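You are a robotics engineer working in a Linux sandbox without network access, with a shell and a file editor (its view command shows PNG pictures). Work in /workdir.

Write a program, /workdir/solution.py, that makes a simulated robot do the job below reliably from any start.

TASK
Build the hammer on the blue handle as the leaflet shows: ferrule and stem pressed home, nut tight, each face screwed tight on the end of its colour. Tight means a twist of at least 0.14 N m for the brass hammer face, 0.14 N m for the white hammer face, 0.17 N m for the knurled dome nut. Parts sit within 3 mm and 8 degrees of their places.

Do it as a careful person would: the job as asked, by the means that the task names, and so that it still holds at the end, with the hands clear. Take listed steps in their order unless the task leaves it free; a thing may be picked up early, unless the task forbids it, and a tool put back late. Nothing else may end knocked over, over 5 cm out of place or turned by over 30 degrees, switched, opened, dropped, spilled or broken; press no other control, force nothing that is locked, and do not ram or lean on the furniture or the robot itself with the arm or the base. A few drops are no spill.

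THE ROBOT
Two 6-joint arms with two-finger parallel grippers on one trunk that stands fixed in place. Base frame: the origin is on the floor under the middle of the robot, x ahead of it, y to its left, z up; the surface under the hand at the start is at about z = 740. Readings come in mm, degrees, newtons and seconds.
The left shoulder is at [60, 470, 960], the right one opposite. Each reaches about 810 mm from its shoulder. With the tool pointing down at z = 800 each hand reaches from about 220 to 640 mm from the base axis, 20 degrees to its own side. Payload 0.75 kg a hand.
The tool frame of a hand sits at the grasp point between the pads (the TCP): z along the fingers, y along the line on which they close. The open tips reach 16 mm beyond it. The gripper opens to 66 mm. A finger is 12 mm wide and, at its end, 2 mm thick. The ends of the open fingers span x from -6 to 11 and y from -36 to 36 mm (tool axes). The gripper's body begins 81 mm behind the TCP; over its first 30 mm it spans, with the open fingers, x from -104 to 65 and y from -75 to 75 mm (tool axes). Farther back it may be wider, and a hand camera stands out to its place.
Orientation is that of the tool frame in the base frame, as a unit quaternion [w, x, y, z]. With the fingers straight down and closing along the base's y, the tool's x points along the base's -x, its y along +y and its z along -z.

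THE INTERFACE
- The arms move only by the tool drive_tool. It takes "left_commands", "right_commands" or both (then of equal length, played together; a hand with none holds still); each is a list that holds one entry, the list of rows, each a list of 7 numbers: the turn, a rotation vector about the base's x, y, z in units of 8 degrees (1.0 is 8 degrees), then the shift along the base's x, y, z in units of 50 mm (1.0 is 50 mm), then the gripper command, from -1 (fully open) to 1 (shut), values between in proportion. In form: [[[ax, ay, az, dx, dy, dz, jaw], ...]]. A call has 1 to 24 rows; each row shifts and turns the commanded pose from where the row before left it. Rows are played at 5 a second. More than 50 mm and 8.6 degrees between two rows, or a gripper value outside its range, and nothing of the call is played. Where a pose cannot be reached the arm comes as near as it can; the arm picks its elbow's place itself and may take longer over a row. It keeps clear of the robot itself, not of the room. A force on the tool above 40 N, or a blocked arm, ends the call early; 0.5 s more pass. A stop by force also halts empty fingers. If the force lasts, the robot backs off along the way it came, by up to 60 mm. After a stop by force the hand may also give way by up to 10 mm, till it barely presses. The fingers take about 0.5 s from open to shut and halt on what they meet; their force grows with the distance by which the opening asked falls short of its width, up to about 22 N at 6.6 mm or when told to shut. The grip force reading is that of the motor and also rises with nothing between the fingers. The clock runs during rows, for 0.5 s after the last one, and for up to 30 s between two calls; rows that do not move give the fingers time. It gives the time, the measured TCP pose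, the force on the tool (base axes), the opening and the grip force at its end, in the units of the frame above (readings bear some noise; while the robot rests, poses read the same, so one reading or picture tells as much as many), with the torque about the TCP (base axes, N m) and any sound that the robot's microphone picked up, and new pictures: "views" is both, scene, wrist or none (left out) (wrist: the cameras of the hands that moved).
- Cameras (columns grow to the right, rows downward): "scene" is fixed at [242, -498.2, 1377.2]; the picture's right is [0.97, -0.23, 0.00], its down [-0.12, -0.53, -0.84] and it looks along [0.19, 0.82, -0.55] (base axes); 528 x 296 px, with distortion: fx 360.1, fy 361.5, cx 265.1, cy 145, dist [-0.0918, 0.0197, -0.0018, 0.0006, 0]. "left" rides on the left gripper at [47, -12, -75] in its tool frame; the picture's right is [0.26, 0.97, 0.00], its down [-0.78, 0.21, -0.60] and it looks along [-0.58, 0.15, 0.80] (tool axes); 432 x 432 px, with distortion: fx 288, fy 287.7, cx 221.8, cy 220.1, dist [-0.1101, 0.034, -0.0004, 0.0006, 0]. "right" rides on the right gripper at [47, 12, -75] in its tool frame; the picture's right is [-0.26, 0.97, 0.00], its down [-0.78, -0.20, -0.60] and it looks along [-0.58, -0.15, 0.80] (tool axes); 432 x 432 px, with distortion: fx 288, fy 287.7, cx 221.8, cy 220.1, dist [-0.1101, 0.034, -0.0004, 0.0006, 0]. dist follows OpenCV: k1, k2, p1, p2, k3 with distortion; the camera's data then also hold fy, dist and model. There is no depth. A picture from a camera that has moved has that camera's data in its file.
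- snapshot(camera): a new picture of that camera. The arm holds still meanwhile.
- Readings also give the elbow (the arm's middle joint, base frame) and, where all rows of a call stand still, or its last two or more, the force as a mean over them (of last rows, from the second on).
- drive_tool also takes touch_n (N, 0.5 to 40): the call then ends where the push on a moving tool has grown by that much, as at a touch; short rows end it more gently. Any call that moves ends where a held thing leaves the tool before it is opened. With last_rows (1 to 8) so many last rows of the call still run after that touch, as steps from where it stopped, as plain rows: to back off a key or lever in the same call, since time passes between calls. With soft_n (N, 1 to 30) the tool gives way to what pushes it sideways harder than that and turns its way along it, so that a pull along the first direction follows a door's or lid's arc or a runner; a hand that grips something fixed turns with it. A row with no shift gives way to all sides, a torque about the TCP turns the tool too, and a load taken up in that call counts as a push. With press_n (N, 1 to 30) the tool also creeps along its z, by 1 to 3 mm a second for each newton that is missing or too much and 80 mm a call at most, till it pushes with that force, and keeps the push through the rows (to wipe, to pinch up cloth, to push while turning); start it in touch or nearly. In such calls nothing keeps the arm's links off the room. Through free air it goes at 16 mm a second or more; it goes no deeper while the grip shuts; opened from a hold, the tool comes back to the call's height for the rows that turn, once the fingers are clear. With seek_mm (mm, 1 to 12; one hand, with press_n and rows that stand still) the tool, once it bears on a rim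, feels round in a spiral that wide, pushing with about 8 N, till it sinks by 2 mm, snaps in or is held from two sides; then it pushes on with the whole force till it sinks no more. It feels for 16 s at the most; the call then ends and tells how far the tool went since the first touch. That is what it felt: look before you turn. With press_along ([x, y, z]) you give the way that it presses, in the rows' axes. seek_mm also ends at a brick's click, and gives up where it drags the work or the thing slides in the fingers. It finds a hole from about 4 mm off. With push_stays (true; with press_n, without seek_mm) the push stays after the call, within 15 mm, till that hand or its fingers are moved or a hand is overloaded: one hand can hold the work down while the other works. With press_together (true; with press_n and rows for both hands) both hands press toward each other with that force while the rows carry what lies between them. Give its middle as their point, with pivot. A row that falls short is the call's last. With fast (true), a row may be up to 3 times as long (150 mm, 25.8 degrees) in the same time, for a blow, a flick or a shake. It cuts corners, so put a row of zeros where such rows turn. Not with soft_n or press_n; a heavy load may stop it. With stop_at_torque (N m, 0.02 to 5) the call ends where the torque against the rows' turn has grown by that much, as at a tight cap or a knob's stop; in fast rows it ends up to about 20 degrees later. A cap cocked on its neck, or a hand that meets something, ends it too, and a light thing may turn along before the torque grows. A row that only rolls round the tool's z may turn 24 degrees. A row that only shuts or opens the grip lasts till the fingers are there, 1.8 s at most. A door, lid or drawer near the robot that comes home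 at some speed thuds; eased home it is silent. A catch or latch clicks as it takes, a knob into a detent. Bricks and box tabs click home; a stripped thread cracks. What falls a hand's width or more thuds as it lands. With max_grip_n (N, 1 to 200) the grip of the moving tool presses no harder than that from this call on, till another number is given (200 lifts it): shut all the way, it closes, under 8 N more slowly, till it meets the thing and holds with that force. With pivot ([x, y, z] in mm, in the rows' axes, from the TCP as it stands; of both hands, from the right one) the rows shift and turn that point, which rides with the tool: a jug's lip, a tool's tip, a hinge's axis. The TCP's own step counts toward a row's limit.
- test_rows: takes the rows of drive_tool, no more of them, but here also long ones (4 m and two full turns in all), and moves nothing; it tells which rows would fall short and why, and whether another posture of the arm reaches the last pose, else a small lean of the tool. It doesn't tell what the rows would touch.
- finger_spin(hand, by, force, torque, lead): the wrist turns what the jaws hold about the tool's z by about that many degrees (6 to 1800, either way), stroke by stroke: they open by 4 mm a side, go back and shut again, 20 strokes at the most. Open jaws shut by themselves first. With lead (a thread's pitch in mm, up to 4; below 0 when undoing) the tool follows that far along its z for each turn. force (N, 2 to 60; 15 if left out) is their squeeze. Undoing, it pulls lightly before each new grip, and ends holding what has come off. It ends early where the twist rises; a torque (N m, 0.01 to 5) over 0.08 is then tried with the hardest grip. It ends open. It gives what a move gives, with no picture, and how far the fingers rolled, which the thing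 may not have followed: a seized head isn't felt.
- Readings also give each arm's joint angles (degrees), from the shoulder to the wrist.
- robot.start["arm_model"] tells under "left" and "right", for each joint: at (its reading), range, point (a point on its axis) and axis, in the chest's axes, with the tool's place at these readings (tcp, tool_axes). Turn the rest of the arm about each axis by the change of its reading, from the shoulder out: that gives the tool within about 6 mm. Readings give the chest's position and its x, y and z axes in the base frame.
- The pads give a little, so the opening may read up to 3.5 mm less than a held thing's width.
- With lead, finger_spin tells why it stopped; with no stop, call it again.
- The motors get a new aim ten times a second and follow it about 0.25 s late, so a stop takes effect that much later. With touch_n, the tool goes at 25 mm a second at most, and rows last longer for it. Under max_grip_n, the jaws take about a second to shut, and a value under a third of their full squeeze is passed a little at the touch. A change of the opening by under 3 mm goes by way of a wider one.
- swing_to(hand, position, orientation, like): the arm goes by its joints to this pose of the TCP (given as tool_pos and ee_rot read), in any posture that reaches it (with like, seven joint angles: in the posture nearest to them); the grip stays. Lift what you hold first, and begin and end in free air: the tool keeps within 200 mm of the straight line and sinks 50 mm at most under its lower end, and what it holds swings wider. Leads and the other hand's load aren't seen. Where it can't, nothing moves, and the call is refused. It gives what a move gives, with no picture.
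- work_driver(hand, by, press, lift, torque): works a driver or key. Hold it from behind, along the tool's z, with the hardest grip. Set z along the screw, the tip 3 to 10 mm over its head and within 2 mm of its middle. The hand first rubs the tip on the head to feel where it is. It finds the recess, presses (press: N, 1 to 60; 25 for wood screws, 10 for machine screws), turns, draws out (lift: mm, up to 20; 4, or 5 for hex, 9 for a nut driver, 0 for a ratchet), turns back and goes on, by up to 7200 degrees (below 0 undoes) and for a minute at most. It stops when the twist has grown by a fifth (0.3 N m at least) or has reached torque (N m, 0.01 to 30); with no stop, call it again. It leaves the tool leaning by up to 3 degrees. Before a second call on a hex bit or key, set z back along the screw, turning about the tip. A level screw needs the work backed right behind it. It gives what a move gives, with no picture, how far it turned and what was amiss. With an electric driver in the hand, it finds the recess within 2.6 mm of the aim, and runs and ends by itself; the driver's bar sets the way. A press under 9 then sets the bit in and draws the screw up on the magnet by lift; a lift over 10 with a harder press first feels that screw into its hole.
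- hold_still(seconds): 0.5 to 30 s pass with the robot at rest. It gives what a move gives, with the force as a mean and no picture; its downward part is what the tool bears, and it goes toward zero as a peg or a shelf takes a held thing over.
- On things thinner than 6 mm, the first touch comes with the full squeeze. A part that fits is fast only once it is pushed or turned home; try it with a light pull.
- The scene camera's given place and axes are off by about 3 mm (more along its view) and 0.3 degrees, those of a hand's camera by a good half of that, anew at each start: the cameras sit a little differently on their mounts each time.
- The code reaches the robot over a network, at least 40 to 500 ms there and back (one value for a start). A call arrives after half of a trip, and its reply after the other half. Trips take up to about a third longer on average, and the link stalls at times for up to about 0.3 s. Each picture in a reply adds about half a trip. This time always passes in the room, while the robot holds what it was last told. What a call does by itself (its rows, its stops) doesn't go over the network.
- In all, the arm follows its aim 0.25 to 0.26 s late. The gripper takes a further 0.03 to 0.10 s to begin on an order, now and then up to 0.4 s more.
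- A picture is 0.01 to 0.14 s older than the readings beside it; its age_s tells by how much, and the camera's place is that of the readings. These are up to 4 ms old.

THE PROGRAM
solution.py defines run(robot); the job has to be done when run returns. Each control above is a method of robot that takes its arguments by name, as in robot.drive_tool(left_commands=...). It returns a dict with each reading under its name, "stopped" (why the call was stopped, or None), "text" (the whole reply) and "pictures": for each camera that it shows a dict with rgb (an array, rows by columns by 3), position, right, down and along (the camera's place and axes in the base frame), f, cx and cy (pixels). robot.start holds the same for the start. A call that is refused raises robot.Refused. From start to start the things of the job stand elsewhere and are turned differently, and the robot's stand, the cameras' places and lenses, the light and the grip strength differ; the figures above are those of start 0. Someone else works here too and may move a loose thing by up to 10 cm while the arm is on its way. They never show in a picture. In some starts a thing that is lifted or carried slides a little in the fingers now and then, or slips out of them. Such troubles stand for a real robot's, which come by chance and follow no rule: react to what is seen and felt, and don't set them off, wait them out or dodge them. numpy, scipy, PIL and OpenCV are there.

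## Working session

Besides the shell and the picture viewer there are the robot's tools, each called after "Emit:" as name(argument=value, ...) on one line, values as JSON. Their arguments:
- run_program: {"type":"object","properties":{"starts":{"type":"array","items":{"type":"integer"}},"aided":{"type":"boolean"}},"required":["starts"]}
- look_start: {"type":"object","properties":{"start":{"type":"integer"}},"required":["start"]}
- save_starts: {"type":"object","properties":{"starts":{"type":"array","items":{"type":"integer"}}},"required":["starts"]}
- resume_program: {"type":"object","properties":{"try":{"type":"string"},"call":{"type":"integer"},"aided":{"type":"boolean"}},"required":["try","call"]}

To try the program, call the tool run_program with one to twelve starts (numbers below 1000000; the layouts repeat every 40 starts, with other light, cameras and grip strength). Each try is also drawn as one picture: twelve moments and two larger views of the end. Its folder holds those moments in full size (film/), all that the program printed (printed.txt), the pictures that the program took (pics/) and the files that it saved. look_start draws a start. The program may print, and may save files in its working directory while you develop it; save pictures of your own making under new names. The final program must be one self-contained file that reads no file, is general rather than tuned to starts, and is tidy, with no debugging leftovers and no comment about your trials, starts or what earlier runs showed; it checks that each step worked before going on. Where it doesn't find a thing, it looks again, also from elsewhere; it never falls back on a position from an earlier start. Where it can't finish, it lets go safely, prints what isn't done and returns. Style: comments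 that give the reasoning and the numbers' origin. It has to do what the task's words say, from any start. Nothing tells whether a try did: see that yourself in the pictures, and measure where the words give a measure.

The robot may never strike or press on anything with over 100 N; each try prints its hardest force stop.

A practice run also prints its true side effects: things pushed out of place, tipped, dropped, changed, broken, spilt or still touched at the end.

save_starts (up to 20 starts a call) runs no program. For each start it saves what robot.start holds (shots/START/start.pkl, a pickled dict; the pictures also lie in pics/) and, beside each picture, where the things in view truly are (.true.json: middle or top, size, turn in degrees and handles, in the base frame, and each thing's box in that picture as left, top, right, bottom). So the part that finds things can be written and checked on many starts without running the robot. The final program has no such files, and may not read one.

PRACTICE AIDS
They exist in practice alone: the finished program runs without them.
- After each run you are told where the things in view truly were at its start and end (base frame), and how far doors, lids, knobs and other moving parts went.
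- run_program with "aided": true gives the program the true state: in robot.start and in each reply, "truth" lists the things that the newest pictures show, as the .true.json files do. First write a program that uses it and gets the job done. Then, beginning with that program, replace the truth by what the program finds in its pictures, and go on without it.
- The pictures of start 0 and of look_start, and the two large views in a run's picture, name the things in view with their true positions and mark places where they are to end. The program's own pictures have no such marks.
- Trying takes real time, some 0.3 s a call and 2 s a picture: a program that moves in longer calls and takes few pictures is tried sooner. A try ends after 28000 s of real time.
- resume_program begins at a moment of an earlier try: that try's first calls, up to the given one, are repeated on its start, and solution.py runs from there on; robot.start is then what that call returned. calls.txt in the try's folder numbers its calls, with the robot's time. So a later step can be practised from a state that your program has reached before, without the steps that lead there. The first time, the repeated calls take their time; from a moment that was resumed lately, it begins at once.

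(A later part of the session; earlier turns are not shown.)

```bash
cd /workdir; cat src/f_parts.py src/g_cell.py src/h_finding.py
```

```text
# --------------------------------------------------------------------------------------- parts
# A grip is a part's pose in the tool frame. Its pitch is the hand's lean from the part's axis:
# 0 from above, 180 from below. With an upright grip a part can be mounted or stood down; with
# an overturned one it is handed to the other hand.

UPRIGHT, OVERTURNED = np.arange(-50, 51, 10), np.r_[-165:-89:15, 90:181:15]


def pitch_of(grip):
    return angle(grip[..., :3, 2], -Z)


class Part:
    """A part of the hammer.

    seat: its pose on the handle. ledges: how far before the seat it can catch on an edge.
    hold: the height and the width of the part where the pads meet it, and how far beyond the TCP that is.
    screw: how far before the seat its thread takes, that thread's lead, and the torque that counts as tight.
    pose: where it was last seen or left; None while that is unknown.
    """

    def __init__(self, name, shape, seat, ledges, hold, snaps=False, screw=(0, 0, 0), solids=None):
        self.name, self.shape, self.seat, self.ledges, self.snaps = name, shape, seat, ledges, snaps
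        self.thread, self.lead, self.torque = screw
        self.hold, self.width, self.depth = hold[0] * Z, hold[1], hold[2]
        self.middle = shape.length / 2 * Z
        self.solids = solids or [Solid.cylinder(shape.radius, (0, shape.length))]
        self.skin = np.concatenate([solid.skin(8) for solid in self.solids])
        self.widest = 2 * self.skin[self.skin[:, 2] > hold[0], 0].max()  # what the open fingers pass over
        self.approach = 33 + shape.length - hold[0]  # from so far off the fingertips are well clear of it
        self.pose, self.mounted, self.gap = None, False, 0.0
        # For each way to grip it: the grip, and a cost for how poor it is. Rolls leave its shape as it is.
        if shape is HEAD:
            self.rolls = np.eye(4)[None]
            ways = [(self.grip(pitch) @ turn(Z, flat), 0) for pitch, flat in grid(UPRIGHT, (90, -90))]
        else:
            self.rolls = turn(Z, np.arange(0, 360, 7.5))
            ways = [(self.grip(pitch), 0.3 * (abs(pitch) > 60)) for pitch in (*UPRIGHT, *OVERTURNED)]
            ways += [(shift(-3 * Z) @ self.grip(pitch), 0) for pitch in OVERTURNED]  # on its side it may squirt out
        if shape not in (HEAD, STEM):
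            ways += [(self.rim_grip(pitch, skew), 1.5 + (skew / 10) ** 2)
                     for pitch, skew in grid((*range(-40, 41, 10), *range(150, 211, 10)), range(-14, 15, 7))]
        self.grips, self.grip_costs = map(np.array, zip(*ways))

    @property
    def place(self):
        """Its pose on the handle, where it may still be a gap away from its seat."""
        return self.seat @ shift(self.gap * Z)

    def grip(self, pitch):
        """A part that is to be screwed lies near the axis of the wrist's roll, any other in the pads' middle."""
        aside = 0.8 if pitch == 0 and self.torque else Hand.PAD_X
        return shift((aside, 0, self.depth)) @ turn(Y, 180 + pitch) @ shift(-self.hold)

    def rim_grip(self, pitch, skew):
        """A makeshift to get the part out of a tight spot: the higher fingertip is 5 mm below its rim."""
        rims = self.shape.outside[self.shape.outside[:, 0] > 0.9 * self.shape.radius, 1]
        height, depth = rims.max() - 3 if pitch < 90 else 3, Hand.TIP - 2 - self.shape.radius * np.radians(abs(skew))
        return shift((Hand.PAD_X, 0, depth)) @ turn(X, skew) @ turn(Y, 180 + pitch) @ shift(-height * Z)


def make_holds():
    """The two places where a hand steadies the hammer from the side: its handle, and the flats of its head."""
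    handle = Part("handle", HANDLE, np.eye(4), [], (112, 28, 8))
    flats = Part("head", HEAD, shift(190.7 * Z), [], (12, 28, Hand.TIP))
    for hold, rolls in ((handle, handle.rolls), (flats, turn(Z, [90, -90]))):
        hold.mounted, hold.approach = True, 70
        hold.grips = np.concatenate([hold.grip(side * pitch) @ rolls for side, pitch in grid((1, -1), range(70, 101, 10))])
    return handle, flats


def make_parts():
    """The parts in the leaflet's order. Each seat is the top of what comes before."""
    stem = [Solid.cylinder(7, (0, 30)), Solid.cylinder(13.5, (30, 33)), Solid.cylinder(5, (33, 104))]
    head = [Solid.box((-14, 14), (-25, 25), (0, 26)), Solid.box((-4, 4), (-32, 32), (9, 17))]
    white_end, brass_end = shift(190.7 * Z) @ [WHITE_END, BRASS_END]
    return [Part("ferrule", FERRULE, shift(141.5 * Z), [12], (7, 27.9, 13.6), snaps=True),
            Part("stem", STEM, shift(123.6 * Z), [30], (43, 9.8, 11), snaps=True, solids=stem),
            Part("sleeve", SLEEVE, shift(156.7 * Z), [71, 57], (20, 17, 9)),
            Part("head", HEAD, shift(190.7 * Z), [37, 23], (14, 28, 8.5), solids=head),
            Part("nut", NUT, shift(216.7 * Z), [10.6], (6, 23.7, 12.5), screw=(8, 1.25, 0.17)),
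            Part("brass face", BRASS_FACE, brass_end, [7.8], (8.7, 28, 10.5), screw=(4.6, 1.25, 0.14)),
            Part("white face", WHITE_FACE, white_end, [7.5], (8.7, 28, 10.5), screw=(4, 1.0, 0.14))]
# ---------------------------------------------------------------------------------------- cell

class Cell:
    """The robot, and all that is known of what stands round it."""
    # Upper arm upright, forearm level and turned a little inward, hand down: high and out of the way.
    PARK = {"left": (-15, 0, 85, 0, 80, 0), "right": (15, 0, 85, 0, 80, 0)}

    def __init__(self, robot):
        self.robot, self.reply, self.sounds = robot, robot.start, []
        self.parts, self.lids, self.random = make_parts(), [], np.random.default_rng(0)
        self.views = []  # the pictures from above that still show things as they lie
        self.handle, self.flats = make_holds()
        self.hammer = np.eye(4)  # its pose: it can spin and lean in its block
        self.leaflet = Leaflet.stood(LIP[0][1] + 10)  # as near as it can be, till it is seen
        self.bench = find_bench(View(robot.start["pictures"]["scene"]), 740).pose
        chest = np.array(robot.start["chest position"])
        self.arms = [Arm(self, name, shift(chest + robot.start["arm_model"][name]["point"][1]))
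                     for name in ("left", "right")]

    def call(self, control, **arguments):
        try:
            reply = getattr(self.robot, control)(**arguments)
        except self.robot.Refused as refusal:
            raise Trouble(f"{control} was refused: {refusal}") from refusal
        self.reply = {**self.reply, **reply}
        self.sounds += re.findall("[a-z]+", str(reply.get("heard") or ""))
        return reply

    @property
    def missing(self):
        return [part for part in self.parts if part.pose is None and not part.mounted and not self.holder_of(part)]

    def holder_of(self, part):
        return next((arm for arm in self.arms if arm.held is part), None)

    def forget(self, part):
        part.pose, part.mounted, part.gap, self.views = None, False, 0.0, []

    def loose_solids(self, but=()):
        but = [*but, *[arm.held for arm in self.arms]]
        return [solid.moved(part.pose) for part in self.parts for solid in part.solids
                if part.pose is not None and not part.mounted and part not in but]

    def hammer_solids(self, before=None):
        """The hammer as it stands, or as it will stand when that part's turn comes."""
        parts = self.parts[:self.parts.index(before)] if before else [part for part in self.parts if part.mounted]
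        solids = [Bench.handle, Bench.neck] + [solid.moved(part.place) for part in parts for solid in part.solids]
        return [solid.moved(self.hammer) for solid in solids]

    def surroundings(self, but=(), sink=0.0):
        """All but the hammer and the arms. Fingertips may come nearer to the floors by the sink."""
        deck = Solid.box((-300, 190), (-650, 650), (700, 838)).moved(inv(self.bench))  # carries the arms
        floors = [floor.moved(shift(-sink * Z)) for floor in Bench.floors + self.lids]
        return [deck, Leaflet.solid.moved(self.leaflet), *floors, *Bench.fixtures, *self.loose_solids(but)]

    def solids(self):
        return self.surroundings() + self.hammer_solids()

    def height(self, points):
        """The level of what is under these points."""
        level = np.full(points.shape[:-1], TABLE_Z)
        for solid in Bench.floors + self.lids + [Bench.lip, Bench.block, Bench.holder]:
            top = solid.corners[:, 2].max()
            level = np.where(solid.distance(points * (1, 1, 0) + (top - 0.1) * Z) < 0, np.maximum(level, top), level)
        return level

    def screens(self):
        """What can hide a loose part."""
        return [Bench.board.moved(shift(-2 * Z)), Bench.lip, Bench.block, Bench.holder, *self.hammer_solids()]

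    def park(self, arm):
        if sweep(arm.joints, self.PARK[arm.name]) > 30:
            arm.travel(self.PARK[arm.name])
# ------------------------------------------------------------------------------------- finding

SURE, FAIR = 0.76, 0.6  # scores of a match: wrong parts stay below 0.7, and mostly below 0.6


def floor_points(cell, spacing):
    """Where a loose part can lie: between the table's edge, the leaflet, the bottles and the cloths."""
    points = grid(np.arange(-180, 200, spacing), np.arange(-340, 320, spacing), [0])
    points[:, 2] = cell.height(points)
    return points[gaps(points + 10 * Z, [Leaflet.solid.moved(cell.leaflet), Bench.handle, *Bench.fixtures], 20) > 5]


def heading(azimuth, elevation):
    return (turn(Z, azimuth) @ turn(Y, -np.asarray(elevation)))[..., :3, 0]


def viewpoints(arm, cameras):
    """The postures for those of the camera poses that the arm can take up well clear of everything."""
    postures = arm.calibration.joints(cameras.reshape(-1, 4, 4) @ inv(arm.mount))
    postures = postures[leeway(postures) > 3]
    if len(postures):
        postures = postures[arm.clearance(postures, arm.cell.solids() + arm.other.solids(), WIDE_OPEN) >= Arm.TRAVEL_GAP]
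    return postures


def calibrate(arm):
    """Looks at the bench from four postures that differ in every joint, so that the joints' errors come apart."""
    side = 1 if arm.name == "left" else -1
    for x, y, distance, elevation, azimuth, roll in ((-20, 90, 400, 75, 130, 0), (-20, 60, 350, 60, 150, 60),
                                                     (-30, 0, 380, 70, 100, -60), (-40, 130, 300, 88, 100, 100)):
        outward = heading(side * azimuth + np.array([-20, 0, 20]), elevation)
        cameras = frame((x, side * y, 0) + distance * outward, -outward)[:, None] @ turn(Z, np.arange(0, 360, 20))
        postures = viewpoints(arm, cameras)
        if len(postures):
            arm.travel(postures[abs(postures[:, 5] - roll).argmin()])
            arm.snapshot()
    arm.find_mount(arm.views)
    for view in arm.views:
        arm.sight_bench(view)
    arm.cell.views += arm.views


def go_to_look(arm, targets, distance, elevations, worth):
    """Points the camera at one of the targets from where the picture is worth most, set against the way there."""
    cell, random, trial = arm.cell, arm.cell.random, copy(arm.views[-1])
    cell.park(arm.other)
    trial.fingers, trial.screens = arm.fingers_in_view(WIDE_OPEN), cell.screens()

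    def gain(posture):
        trial.pose = arm.calibration.tool(posture) @ arm.mount
        return worth(trial) / (3000 + sweep(posture, arm.joints))

    outward = heading(random.uniform(0, 360, 600), random.uniform(*elevations, 600))
    cameras = frame(random.choice(targets, 600) + distance * outward, -outward) @ turn(Z, random.uniform(0, 360, 600))
    arm.travel(max(viewpoints(arm, cameras), key=gain, default=cell.PARK[arm.name]))
    if arm.jaw > -1 and not arm.held:
        arm.open(WIDE_OPEN)


def look_round(arm):
    """Takes three pictures of the places that have been seen least."""
    cell = arm.cell
    points = floor_points(cell, 20) + 6 * Z
    for _ in range(3):
        wanted = 0.5 ** np.sum([view.sees(points, cell.screens()) for view in cell.views], axis=0)
        go_to_look(arm, points, 290, (60, 90),
                   lambda view: np.sum(wanted * view.sees(points) / norm(points - view.eye, axis=1) ** 3))
        cell.views.append(arm.look())


def look_closely(cell, spot):
    """Takes three pictures of the spot from nearby, each from another side."""
    arm, sides = min(cell.arms, key=lambda arm: norm(arm.calibration.shoulder[:3, 3] - spot)), [-Z]
    for _ in range(3):
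        go_to_look(arm, [spot], 180, (50, 85), lambda view: view.sees(spot + circle(20, 0, 12)[0]).mean()
                   * min(angle(view.eye - spot, np.array(sides)).min(), 45))
        cell.views.append(arm.look())
        sides.append(cell.views[-1].eye - spot)


def find_leaflet(cell):
    poses = [Leaflet.stood(155, yaw) for yaw in range(-6, 7, 2)]
    offsets = grid(range(-30, 60, 2), range(-40, 41, 3), [0])
    start = peaks(scan(Leaflet, poses, offsets, cell.views), poses, offsets, 1)[0]
    fit = Fit(Leaflet, start, cell.views, spread((3, 5, 3), (0.5, 0.5, 2)), (4, 3, 2))
    if fit.support > 0.6:
        cell.leaflet = fit.pose


def roundness(view, points, radii=(10, 12.5, 15)):
    """How much of a ring of edges, of one of those radii, the picture shows round each point."""
    pixels, sizes, edges = view.project(points), np.outer(radii, view.focal[0] / apply(inv(view.pose), points)[:, 2]), []
    for a in np.radians(np.arange(0, 360, 22.5)):
        across = cv2.GaussianBlur(view.contours @ np.float32([np.cos(2 * a), np.sin(2 * a)]), (0, 0), 0.7).clip(0) ** 2
        u, v = np.rint(pixels + sizes[..., None] * (np.cos(a), np.sin(a))).clip(0, view.size - 1).astype(int).T
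        edges.append(cv2.dilate(across, np.ones((3, 3)))[v, u].max(axis=1))
    return np.mean(edges, axis=0)


def glint(view, points):
    """How clear a narrow white highlight is at each point: bare steel has one, however it lies."""
    narrow = cv2.morphologyEx(view.rgb.min(axis=2), cv2.MORPH_TOPHAT, np.ones((7, 7)))
    u, v = np.rint(view.project(points)).astype(int).T
    return cv2.dilate(narrow, np.ones((5, 5)))[v, u].clip(0, 80)


def likely_spots(cell, cue, count):
    """The free places where the pictures agree best on that cue."""
    points = (floor_points(cell, 3) + np.outer((7, 12, 17, 25, 33), Z)[:, None]).reshape(-1, 3)
    points = points[gaps(points, cell.screens() + cell.loose_solids() + cell.lids, 10) > 4]
    totals, counts = np.zeros((2, len(points)))
    for view in cell.views:
        seen = view.sees(points, cell.screens())
        totals[seen] += cue(view, points[seen])
        counts += seen
    scores = totals / (counts + 0.5)
    for _ in range(count):
        spot = points[scores.argmax()]
        scores[norm((points - spot)[:, :2], axis=1) < 20] = 0
        if gaps(spot, cell.loose_solids(), 10) > 4:
            yield spot


def views_of(cell, spot):
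    """The nearest pictures that show the spot."""
    views = sorted((copy(view) for view in cell.views), key=lambda view: norm(view.eye - spot))
    for view in views:
        view.screens = [solid for solid in view.screens + cell.screens() if solid.hides(view.eye, spot, 70)]
    return [view for view in views if view.sees(spot[None])[0]][:6]


def warmth(views, points):
    """The log of red over blue at those points: below 0.6 for white, black and steel, above it for brass and copper."""
    return np.median([sample(view.channels[REDDER], view.project(points)[None]) for view in views])


def attitudes(shape):
    """The ways it can be turned, about 20 degrees apart, in one group for each tilt."""
    if shape is HEAD:
        return [turn(Z, np.arange(-90, 90, 15)) @ turn(Y, tilt) for tilt in (0, 90)]
    counts = {tilt: int(16 * np.sin(np.radians(tilt))) + 1 for tilt in np.linspace(0, 180, 9)}
    return [turn(Z, 360 * np.arange(count) / count) @ turn(Y, tilt) for tilt, count in counts.items()]


def best_of_scan(views, shape, poses, offsets):
    return peaks(scan(shape, poses, offsets, views[:5], 1.2), poses, offsets, 1)[0]


def guesses(cell, part, spot, views):
    """Rough poses in which the part could lie at the spot."""
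    steps, best = np.arange(-6, 7, 2), partial(best_of_scan, views)
    if part.shape is STEM:  # too long for coarse turns: first a piece of its shank, then the place along that
        shank = best(SHANK, shift(spot) @ np.concatenate(attitudes(SHANK)[:5]) @ shift(-15 * Z), grid(*[steps[1:-1]] * 3))
        shank = Fit(SHANK, shank, views, spread(3, 10), (4, 3, 2), shank @ shift(15 * Z)).pose
        slides = np.outer(np.arange(-80, 11, 1.5), shank[:3, 2])
        return [best(STEM, [shank], slides), best(STEM, [shank @ shift(30 * Z) @ turn(X, 180)], -slides),
                best(STEM, [shift([*spot[:2], cell.height(spot)])], grid(steps, steps, [0]))]
    floors = cell.height(spot + circle(16, 0, 12)[0])  # at a step it may rest on either level or between them
    offsets = grid(steps, steps, np.arange(floors.min(), min(floors.max(), spot[2]) + 1, 2))
    groups = [shift(spot * (1, 1, 0)) @ poses @ shift(-part.middle) for poses in attitudes(part.shape)]
    return [best(part.shape, shift(-np.outer(apply(poses, part.skin)[..., 2].min(axis=1), Z)) @ poses, offsets)
            for poses in groups]


def unrest(cell, part, at):
    """By how many mm the part in that pose is sunk into something, or would have to tip till it bears on something."""
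    points = apply(at, np.concatenate([solid.skin(2.5) for solid in part.solids]))
    room = gaps(points, cell.surroundings([part]), 6)
    sides = (points - apply(at, part.middle)) @ circle(1, 0, 8)[0].T > -3
    return max(-room.min(), *[room[side].min() for side in sides.T])


def bore_evidence(part, at, views):
    """From -1 to 1: whether the end with the thread shows a dark hole and the other end shows none."""
    votes = [0]
    for view, (height, sign) in itertools.product(views, ((0, 1), (part.shape.length, -1))):
        if sign * unit(apply(inv(at), view.eye))[2] < -0.25:
            rings = view.project(apply(at, np.r_[circle(1.5, height, 12)[0], circle(7.5, height, 12)[0]]))
            hole, rim = np.median(sample(view.channels[BRIGHTER], rings.reshape(2, 12, 2)), axis=(1, 2))
            votes.append(sign * np.clip((rim - hole) / 0.2 - 1, -1, 1))
    return np.mean(votes)


def recognise(cell, part, spot, views, hunches=()):
    """How well the part explains what is at the spot (0.6 to 1 if it is that part), and its pose there."""
    def judged(start):
        fit = Fit(part.shape, start, views, spread(2, 12), (4, 3, 2, 2), start @ shift(part.middle))
        score = fit.support - 0.05 * max(unrest(cell, part, fit.pose) - 1.5, 0) - 0.12 * max(3 - len(views), 0)
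        if part.torque:
            score += 0.1 * bore_evidence(part, fit.pose, views) - 0.05
        if part.shape is HEAD:
            white, brass = (warmth(views, apply(fit.pose @ end, circle(11, -2, 16)[0])) for end in (WHITE_END, BRASS_END))
            score -= 0.2 * (white > brass)
        tint = warmth(views, apply(fit.pose, circle(part.width / 2 - 1.8, part.hold[2], 16)[0])) - 0.6
        return score - max((-tint if part.shape in (FERRULE, SLEEVE, BRASS_FACE) else tint) - 0.05, 0), fit.pose

    best = max(map(judged, [*guesses(cell, part, spot, views), *hunches]), key=itemgetter(0))
    # A fit can catch on the edges of a highlight, so a fair one is searched round, either way up.
    nods, offsets = turn(grid((-5, 0, 5), (-5, 0, 5), [0])), grid(*[np.linspace(-4, 4, 7)] * 3)
    for flips in [turn(X, [0, 180])] * 2:
        if 0.2 < best[0] < SURE:
            around = best[1] @ shift(part.middle) @ nods @ flips[:, None] @ shift(-part.middle)
            best = max(best, *[judged(best_of_scan(views, part.shape, poses, offsets)) for poses in around], key=itemgetter(0))
    return best


def find_parts(cell):
    """Looks through the pictures for the missing parts. A doubtful match counts only after a closer look."""
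    def is_open(part, at):
        return part in cell.missing and gaps(apply(at, part.middle), cell.loose_solids(), 10) > 4

    def accept(matches, least):
        matches.sort(key=itemgetter(0), reverse=True)
        for score, at, part in matches:
            if score > least and is_open(part, at):
                overturned = part.shape in (FERRULE, HEAD) and at[2, 2] < 0  # these are the same either way up
                part.pose = at @ shift(2 * part.middle) @ turn(Y, 180) if overturned else at

    far, near = [], []
    for cue in (roundness, glint):
        for spot in likely_spots(cell, cue, 16):
            views = views_of(cell, spot)
            far += [(*recognise(cell, part, spot, views), part) for part in cell.missing
                    if views and (cue is roundness or part.shape is STEM)]
            accept(far, SURE)
    for score, at, part in far:
        if score > 0.45 and is_open(part, at) and sum(match[2] is part for match in near) < 3:
            spot = apply(at, part.middle)
            look_closely(cell, spot)
            near.append((*recognise(cell, part, spot, views_of(cell, spot)[:4], [at]), part))
            accept(near, (SURE + FAIR) / 2)
    accept(near, FAIR)


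def find_lids(cell):
    for spot in likely_spots(cell, partial(roundness, radii=[LID.radius]), 4):
        fit = Fit(LID, shift([*spot[:2], TABLE_Z]), views_of(cell, spot), spread((4, 4, 0.5), 0.5), (6, 4, 2))
        if fit.support > 0.48 and gaps(fit.pose[:3, 3], cell.lids + [Bench.board], 30) > 20:
            cell.lids.append(Solid.cylinder(LID.radius + 0.5, (TABLE_Z, TABLE_Z + LID.length), *fit.pose[:2, 3]))


def locate(cell, part):
    """Finds what is missing in new pictures, and keeps looking from elsewhere if this part is among it."""
    for count in range(3):
        if part in cell.missing or cell.missing and not count:
            for arm in cell.arms:
                look_round(arm)
            find_parts(cell)
    if part in cell.missing:
        raise Trouble(f"the {part.name} is nowhere to be seen")


def still_there(cell, part, view):
    """Corrects the part's place by the picture. Tells whether it and its neighbours lie as they were thought to."""
    before, missing, view = apply(part.pose, part.middle), cell.missing, copy(view)
    screens = view.screens + cell.screens()
    for other in cell.parts:
        if other.pose is not None and not other.mounted:
            view.screens = screens + cell.loose_solids([other])
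            fit = search_near(other.shape, other.pose, [view], spread((2.5, 2.5, 0.3), (0.5, 0.5, 3)),
                              shift(apply(other.pose, other.middle)))
            if fit.count > 50 and fit.support < (0.42 if other is part else 0.25):
                cell.forget(other)
            elif other is part:
                part.pose = fit.pose
    return cell.missing == missing and norm(apply(part.pose, part.middle) - before) < 4


def survey(cell):
    """Calibrates both arms and finds what lies about."""
    for arm in cell.arms[::-1]:
        arm.aim(arm.joints + arm.lead.mean(axis=0))
        cell.park(arm)
    for arm in cell.arms[::-1]:
        cell.park(arm.other)
        calibrate(arm)
        find_leaflet(cell)
        look_round(arm)
        if len(arm.calibration.sightings) < 4:
            raise Trouble(f"the {arm.name} camera does not make out the bench")
    find_lids(cell)
    find_parts(cell)
```

```bash
cd /workdir; cat src/i_handling.py src/j_mounting.py
```

```text
# ------------------------------------------------------------------------------------ handling

PUT_DOWN_COST, HAND_OVER_COST = 3.0, 4.0
HOVER = 22  # the gap from which a part is brought to the hammer
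LIFT = 45  # clears the lip, the block and the parts that lie low
SINK = 9  # so much nearer than to other things the fingertips may come to the floor

Grasp = namedtuple("Grasp", "cost arm grip opening")


def turner(cell, part):
    """The arm that screws the part on: the one that its end faces, or the nearer one if it faces up."""
    end = apply(cell.hammer @ part.seat, 400 * Z)
    return min(cell.arms, key=lambda arm: norm(arm.calibration.shoulder[:3, 3] - end))


def best_seat(arm, part, grip):
    """The cost of mounting the part with this grip, and the part's pose on the hammer that suits best."""
    seats, pitch = arm.cell.hammer @ part.seat @ part.rolls[::2], pitch_of(grip)
    if pitch > (56 if not part.torque else 35 if part.shape is NUT else 9) or part.torque and arm is not turner(arm.cell, part):
        return np.inf, None
    home = seats @ inv(grip)
    way = np.array([seats @ shift((part.ledges[0] + HOVER) * Z) @ inv(grip), home, home @ shift(-part.approach * Z)])
    costs = arm.awkwardness(way, arm.cell.surroundings([part]), part.width + 12) + (pitch / 28) ** 2
    if part.torque:  # the wrist should have its whole roll ahead of it
        costs += (arm.calibration.joints(home)[:, 5] + 180) / 200
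    return costs.min(), seats[costs.argmin()]


def later_costs(cell, part):
    """For each arm and each of the part's grips: the cost of mounting it at once, and by the best detour."""
    direct = {arm: np.array([best_seat(arm, part, grip)[0] if cost == 0 else np.inf
                             for grip, cost in zip(part.grips, part.grip_costs)]) for arm in cell.arms}
    pitches, regrasp = pitch_of(part.grips), PUT_DOWN_COST + np.min([*direct.values()])
    return direct, {arm: np.where(pitches < 60, regrasp + (pitches / 50) ** 2,
                                  HAND_OVER_COST + min(direct[arm.other][pitches.argmin()], regrasp)) for arm in cell.arms}


def best_grasp(cell, part, pose, later, solids, every=1):
    """The best way to take the part from that pose, given what each arm's grips cost later on."""
    best = Grasp(np.inf, None, None, None)
    for these, margin, arm in itertools.product((part.grip_costs < 1, part.grip_costs >= 1), (9, 6, 4, 2.5), later):
        costs = later[arm] + part.grip_costs + risk(margin)
        these = these & (costs < best.cost)
        grips = (part.grips[these, None] @ part.rolls[::every]).reshape(-1, 4, 4)
        tools = pose @ inv(grips)
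        lean = angle(tools[:, :3, 2], -Z)
        costs = np.repeat(costs[these], len(part.rolls[::every])) + (lean / 60) ** 2
        tips = apply(tools, grid((-1.2, 8.6), (-part.width / 2, part.width / 2), [Hand.TIP]))
        hopeful = (costs < best.cost) & (lean < 62) & np.all(tips[..., 2] > cell.height(tips) + 0.3, axis=-1)
        if hopeful.any():
            tools, opening = tools[hopeful], part.widest + 2 * margin
            way = np.array([tools @ shift(-back * Z) for back in (part.approach, 18, 0)] + [shift(LIFT * Z) @ tools])
            costs = costs[hopeful] + arm.awkwardness(way, solids, opening)
            if costs.min() < best.cost:
                best = Grasp(costs.min(), arm, grips[hopeful][costs.argmin()], opening)
    return best


def plan_grasp(cell, part, hammer, at_once=True, but=()):
    direct, detour = later_costs(cell, part)
    later = {arm: np.minimum(direct[arm], detour[arm]) if at_once else detour[arm] for arm in cell.arms}
    return best_grasp(cell, part, part.pose, later, cell.surroundings([part, *but], SINK) + hammer)


def take(arm, part, tool):
    """Comes on along the fingers to that pose and shuts them on the part."""
    start, opening, tip = arm.tool, arm.opening, Hand.TIP * Z
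    clear = tool @ shift((22 - part.approach) * Z)
    arm.glide(clear)
    arm.settle(tip, clear @ shift(tip), np.clip((opening - part.widest) / 6, 1, 2.5), 4)
    arm.glide(tool @ shift(-2 * Z), 5, free=False)
    if norm(arm.place(tip, tool)[0] - tip) < 9:
        arm.settle(tip, tool @ shift(tip), 1.0, 1.0)
    miss = norm(arm.place(tip, tool)[0] - tip)
    if miss < 5:
        arm.open(0)
        if part.width - 4 < arm.opening < part.widest + 4:
            arm.held, arm.grip = part, inv(arm.tool) @ part.pose
            arm.grip[1, 3] = (inv(tool) @ part.pose)[1, 3]  # the fingers draw it to their middle
            return
    found = f"stopped {miss:.0f} mm short of" if miss >= 5 else f"shut to {arm.opening:.0f} mm on"
    if not part.mounted:
        arm.cell.forget(part)
    arm.open(opening)
    arm.glide(start)
    raise Trouble(f"the {arm.name} hand {found} the {part.name}")


def pick(cell, part, at_once=True):
    """Lifts the part from where it lies, after a last look from just above it."""
    for arm in cell.arms:
        if arm.held:
            put_down(arm)
    for _ in range(4):
        locate(cell, part)
        _, arm, grip, opening = plan_grasp(cell, part, cell.hammer_solids(), at_once)
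        if arm is None:
            cell.forget(part)
            raise Trouble(f"neither hand can get at the {part.name}")
        cell.park(arm.other)
        arm.open(opening)
        arm.travel(part.pose @ inv(grip) @ shift(-part.approach * Z))
        if still_there(cell, part, arm.look()):
            take(arm, part, part.pose @ inv(grip))
            arm.glide(shift(LIFT * Z) @ arm.tool)
            arm.sight_load()
            return arm
    raise Trouble(f"the {part.name} is never where it was seen")


def put_down(arm):
    """Sets the part on the board, upright if the grip allows, where it can be taken well when its turn comes."""
    cell, part = arm.cell, arm.held
    solids, direct = cell.surroundings([part], SINK) + cell.hammer_solids(part), later_costs(cell, part)[0]
    places = grid(np.arange(BOARD[0][0] + 30, LIP[0][0], 20), np.arange(BOARD[1][0] + 30, BOARD[1][1] - 29, 20), [0])
    places = places[gaps(places + 8 * Z, Bench.fixtures + cell.loose_solids(), 60) > 45]
    attitude = turn(X, 180) @ arm.grip  # under a hand that points straight down
    axis = Z if pitch_of(arm.grip) < 65 else -Z if pitch_of(arm.grip) > 130 else attitude[:3, 2] * (1, 1, 0)
    attitude = frame(0 * Z, axis, np.cross(attitude[:3, 1], axis) + attitude[:3, 0]) @ shift(-part.middle)
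    attitude = shift(-apply(attitude, part.skin)[:, 2].min() * Z) @ attitude
    poses = (shift(places)[:, None] @ turn(Z, np.arange(0, 360, 30)) @ attitude).reshape(-1, 4, 4)
    tools = poses @ inv(arm.grip)
    way = np.array([shift(LIFT * Z) @ tools, tools, tools @ shift(-part.approach * Z)])
    costs = arm.awkwardness(way, solids, part.widest + 14)
    some = cell.random.permutation(np.flatnonzero(costs < costs.min() + 1))[:120]
    totals = [costs[k] + best_grasp(cell, part, poses[k], direct, solids, 4).cost for k in some]
    if not np.isfinite(min(totals, default=np.inf)):
        raise Trouble(f"there is no place to stand the {part.name}")
    place = poses[some[np.argmin(totals)]]
    cell.park(arm.other)
    arm.travel(shift(LIFT * Z) @ place @ inv(arm.grip))
    arm.sight_load()
    arm.glide(shift(5 * Z) @ place @ inv(arm.grip))
    arm.advance(arm.grip[:3, 3], shift(place[:3, 3]), -3)
    arm.release()
    part.pose = place


def hand_over(giver):
    """The other hand takes the part from above, with its fingers between those of the giver."""
    cell, taker, part = giver.cell, giver.other, giver.held
    grips = part.grip(0) @ part.rolls
    grips = grips[abs((grips @ inv(giver.grip))[:, 1, 1]).argsort()[:2]][cell.random.integers(2, size=2000)]
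    middle = apply(inv(cell.bench), cell.random.uniform((300, -80, 880), (480, 80, 1100), (2000, 3)))
    poses = pose(Rotation.random(2000, cell.random).as_matrix(), middle)
    gives, takes, back = poses @ inv(giver.grip), poses @ inv(grips), shift(-part.approach * Z)
    costs = (giver.awkwardness(np.array([gives, gives @ back]), cell.solids(), WIDE_OPEN)
             + taker.awkwardness(np.array([takes @ back, takes]), cell.solids(), WIDE_OPEN))
    for k in costs.argsort()[:min(50, np.isfinite(costs).sum())]:
        if taker.clearance(taker.calibration.joints(takes[k]), giver.solids(giver.calibration.joints(gives[k]))[-2:]) > 20:
            break
    else:
        raise Trouble(f"the hands cannot meet to pass the {part.name}")
    giver.travel(gives[k])
    giver.sight_load()
    part.pose = giver.tool @ giver.grip
    taker.open(part.widest + 18)
    taker.travel(part.pose @ inv(grips[k]) @ back)
    view = taker.look()
    view.screens = [solid.moved(giver.tool) for solid in Hand.at(round(giver.opening)).fingers]
    fit = search_near(part.shape, part.pose, [view], spread(2, 1.5))
    if fit.support > 0.5:
        part.pose = fit.pose
    take(taker, part, part.pose @ inv(grips[k]))
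    giver.release()
    cell.park(giver)
    taker.sight_load()


def bars_the_way(cell, other, part):
    if other.pose is None or part.pose is None or cell.holder_of(part) or norm((other.pose - part.pose)[:3, 3]) > 80:
        return False
    with_it, without = (plan_grasp(cell, part, cell.hammer_solids(), but=but).cost for but in ([], [other]))
    return with_it > without + 4 * PUT_DOWN_COST


def fetch(cell, part):
    """Gives the arm that holds the part, once one holds it so that it can be mounted."""
    for other in cell.parts:
        if other is not part and not other.mounted and bars_the_way(cell, other, part):
            move_aside(cell, other)
    for _ in range(8):
        arm = cell.holder_of(part) or pick(cell, part)
        if pitch_of(arm.grip) > 65:
            hand_over(arm)
        elif best_seat(arm, part, arm.grip)[0] < np.min([*later_costs(cell, part)[0].values()]) + PUT_DOWN_COST + 2:
            return arm
        else:
            put_down(arm)
    raise Trouble(f"no hand gets a good grip on the {part.name}")


def move_aside(cell, part):
    arm = cell.holder_of(part) or pick(cell, part, at_once=False)
    if pitch_of(arm.grip) > 65:
        hand_over(arm)
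    put_down(cell.holder_of(part))


def lay_ready(cell, part):
    """Moves a part now if the growing hammer would bar the way to it."""
    if cell.holder_of(part) or part.pose is not None and (
            plan_grasp(cell, part, cell.hammer_solids(part)).cost
            > plan_grasp(cell, part, cell.hammer_solids(), at_once=False).cost + 1):
        move_aside(cell, part)
# ------------------------------------------------------------------------------------ mounting

HOME = 1.5  # half the gap that the task allows


def sight_hammer(arm, but=None):
    """Sees how the hammer leans and how far it has spun in its block. Gives the picture."""
    cell, view = arm.cell, copy(arm.look())
    view.screens = view.screens + [solid.moved(arm.tool) for solid in arm.load]
    members = [(part.shape, part.place) for part in (cell.handle, *cell.parts)
               if part.mounted and (part is not but or part.shape is HEAD)]  # the head alone shows the spin
    poses = cell.hammer @ turn(Z, np.arange(-40, 41, 5) if HEAD in dict(members) else [0])
    offsets = grid(np.arange(-12, 12.1, 0.8), np.arange(-12, 12.1, 0.8), [0])
    starts = [cell.hammer, *peaks(scan(Group(members[-2:]), poses, offsets, [view]), poses, offsets, 4)]
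    # It stands on the floor of its hole and leans about a point halfway up that hole.
    fit = max((Fit(Group(members), turn(Z, untwist(start)[5]), [view], spread((0.4, 0.4, 0.05), (2, 2, 10)),
                   (4, 3, 2, 2), shift(20 * Z), first=start) for start in starts),
              key=lambda fit: fit.support - 0.003 * abs(untwist(inv(cell.hammer) @ fit.pose)[5]))
    if fit.support > 0.35:
        cell.hammer = fit.pose
    view.fit = fit
    return view


def sight_gap(cell, part, view, gaps_tried):
    """How far the part is seen to be from its seat, and how well it is seen."""
    seat = cell.hammer @ part.seat
    poses = seat @ shift(np.outer(gaps_tried, Z))
    starts = [cell.hammer @ part.place, *peaks(scan(part.shape, poses, np.zeros((1, 3)), [view]), poses, np.zeros((1, 3)), 3)]
    fit = max((Fit(part.shape, start, [view], spread((0.3, 0.3, 3), 0.5), (4, 3, 2, 2)) for start in starts),
              key=lambda fit: fit.support * min(fit.count, 60))
    return (inv(seat) @ fit.pose)[2, 3], fit.support * min(fit.count / 60, 1)


def is_home(cell, part):
    """Measures the part's gap from the side. A picture that does not show it home is backed by two more."""
    seat, sightings, sides = cell.hammer @ part.seat, [], [-Z]
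    spot = apply(seat, part.middle)
    arm = min(cell.arms, key=lambda arm: norm(arm.tool[:3, 3] - spot))
    for _ in range(3):
        go_to_look(arm, [spot], 170, (0, 70), lambda view: np.sin(np.radians(angle(view.eye - spot, seat[:3, 2]))) ** 2
                   * min(angle(view.eye - spot, np.array(sides)).min(), 30))
        view = sight_hammer(arm, part)
        sides.append(view.eye - spot)
        gap, support = sight_gap(cell, part, view, np.arange(-2, part.ledges[0] + 4, 0.7))
        if support > 0.45:
            sightings.append(gap)
            part.gap = max(np.median(sightings), 0)
            if part.gap < HOME:
                return True
    if not sightings:
        cell.forget(part)
        raise Trouble(f"the {part.name} is not seen on the hammer")
    return False


def seat_for(arm, part, grip):
    cost, seat = best_seat(arm, part, grip)
    if not np.isfinite(cost):
        raise Trouble(f"the {part.name} cannot be put on as it lies in the {arm.name} hand")
    return seat


def bring(arm):
    """Takes the part in the hand to just before the hammer. Gives its pose on the seat."""
    cell, part = arm.cell, arm.held
    seat = inv(cell.hammer) @ seat_for(arm, part, arm.grip)
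    arm.travel(cell.hammer @ seat @ shift((part.ledges[0] + HOVER) * Z) @ inv(arm.grip))
    arm.sight_load()
    if arm.other.held:
        sight_hammer(arm)
    seat = cell.hammer @ seat
    arm.glide(seat @ shift((part.ledges[0] + 5) * Z) @ inv(arm.grip), 5)
    arm.settle(arm.grip[:3, 3], seat @ shift((part.ledges[0] + 5) * Z), 0.8, 3.5)
    return seat


def pass_ledge(arm, seat, ledge):
    """Pecks at an edge, ever wider round the aim, till the part has sunk past it."""
    foot = arm.grip[:3, 3]
    if arm.place(foot, seat)[0][2] > ledge + 8:
        arm.glide(seat @ shift((ledge + 3) * Z) @ inv(arm.grip), 5, free=False)
    arm.advance(foot, seat, ledge - 6)  # about 5 N if it catches
    for count in range(30):
        if arm.place(foot, seat)[0][2] < ledge - 2.5:
            return
        arm.peck(foot, seat @ shift([*arm.cell.random.normal(0, min(0.15 * count, 1.4), 2), 0]), 10)
    raise Trouble(f"the {arm.held.name} does not go on")


def is_fast(cell):
    """Whether all press fits so far hold: each snaps as it takes, and pops if it comes loose again."""
    return cell.sounds.count("snap") - cell.sounds.count("pop") >= sum(part.snaps and part.mounted for part in cell.parts)


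def press_home(arm, point, seat):
    """Presses ever harder till the fits have snapped. Parts slide in the fingers from about 15 N on."""
    for newtons in (5, 9, 13):
        if not is_fast(arm.cell):
            arm.push(point, seat, newtons)
    arm.push(point, seat, 0)


def lower(arm, seat):
    """Takes the part in the hand down onto its seat, and lets go of it there."""
    part, foot = arm.held, arm.grip[:3, 3]
    for ledge in part.ledges:
        if arm.place(foot, seat)[0][2] > ledge - 2.5:
            pass_ledge(arm, seat, ledge)
    part.mounted = True
    if arm.place(foot, seat)[0][2] > 9:
        arm.glide(seat @ shift(3 * Z) @ inv(arm.grip), 5, free=False)
    arm.advance(foot, seat, -4)
    press_home(arm, foot, seat)
    part.gap = 0.0
    arm.release()


def retake(cell, part):
    """Grips a part again that is on the hammer but not home. Gives the arm and the part's pose on the seat."""
    costs = later_costs(cell, part)[0]
    arm = min(costs, key=lambda arm: costs[arm].min())
    grip = part.grips[costs[arm].argmin()]
    seat = inv(cell.hammer) @ seat_for(arm, part, grip)
    cell.park(arm.other)
    arm.travel(cell.hammer @ seat @ shift(part.gap * Z) @ inv(grip) @ shift(-part.approach * Z))
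    arm.open(part.widest + 14)
    sight_hammer(arm)
    part.pose = cell.hammer @ seat @ shift(part.gap * Z)
    take(arm, part, part.pose @ inv(grip))
    return arm, cell.hammer @ seat


def slide_on(cell, part):
    """Puts the part on, and presses it again till it is seen to be home and, if it is a press fit, heard to be fast."""
    if not part.mounted:
        arm = fetch(cell, part)
        cell.park(arm.other)
        lower(arm, bring(arm))
    elif not is_home(cell, part) or not is_fast(cell):
        lower(*retake(cell, part))
    if not is_home(cell, part) or not is_fast(cell):
        raise Trouble(f"the {part.name} is {part.gap:.1f} mm from its seat, {'fast' if is_fast(cell) else 'with no snap'}")
```

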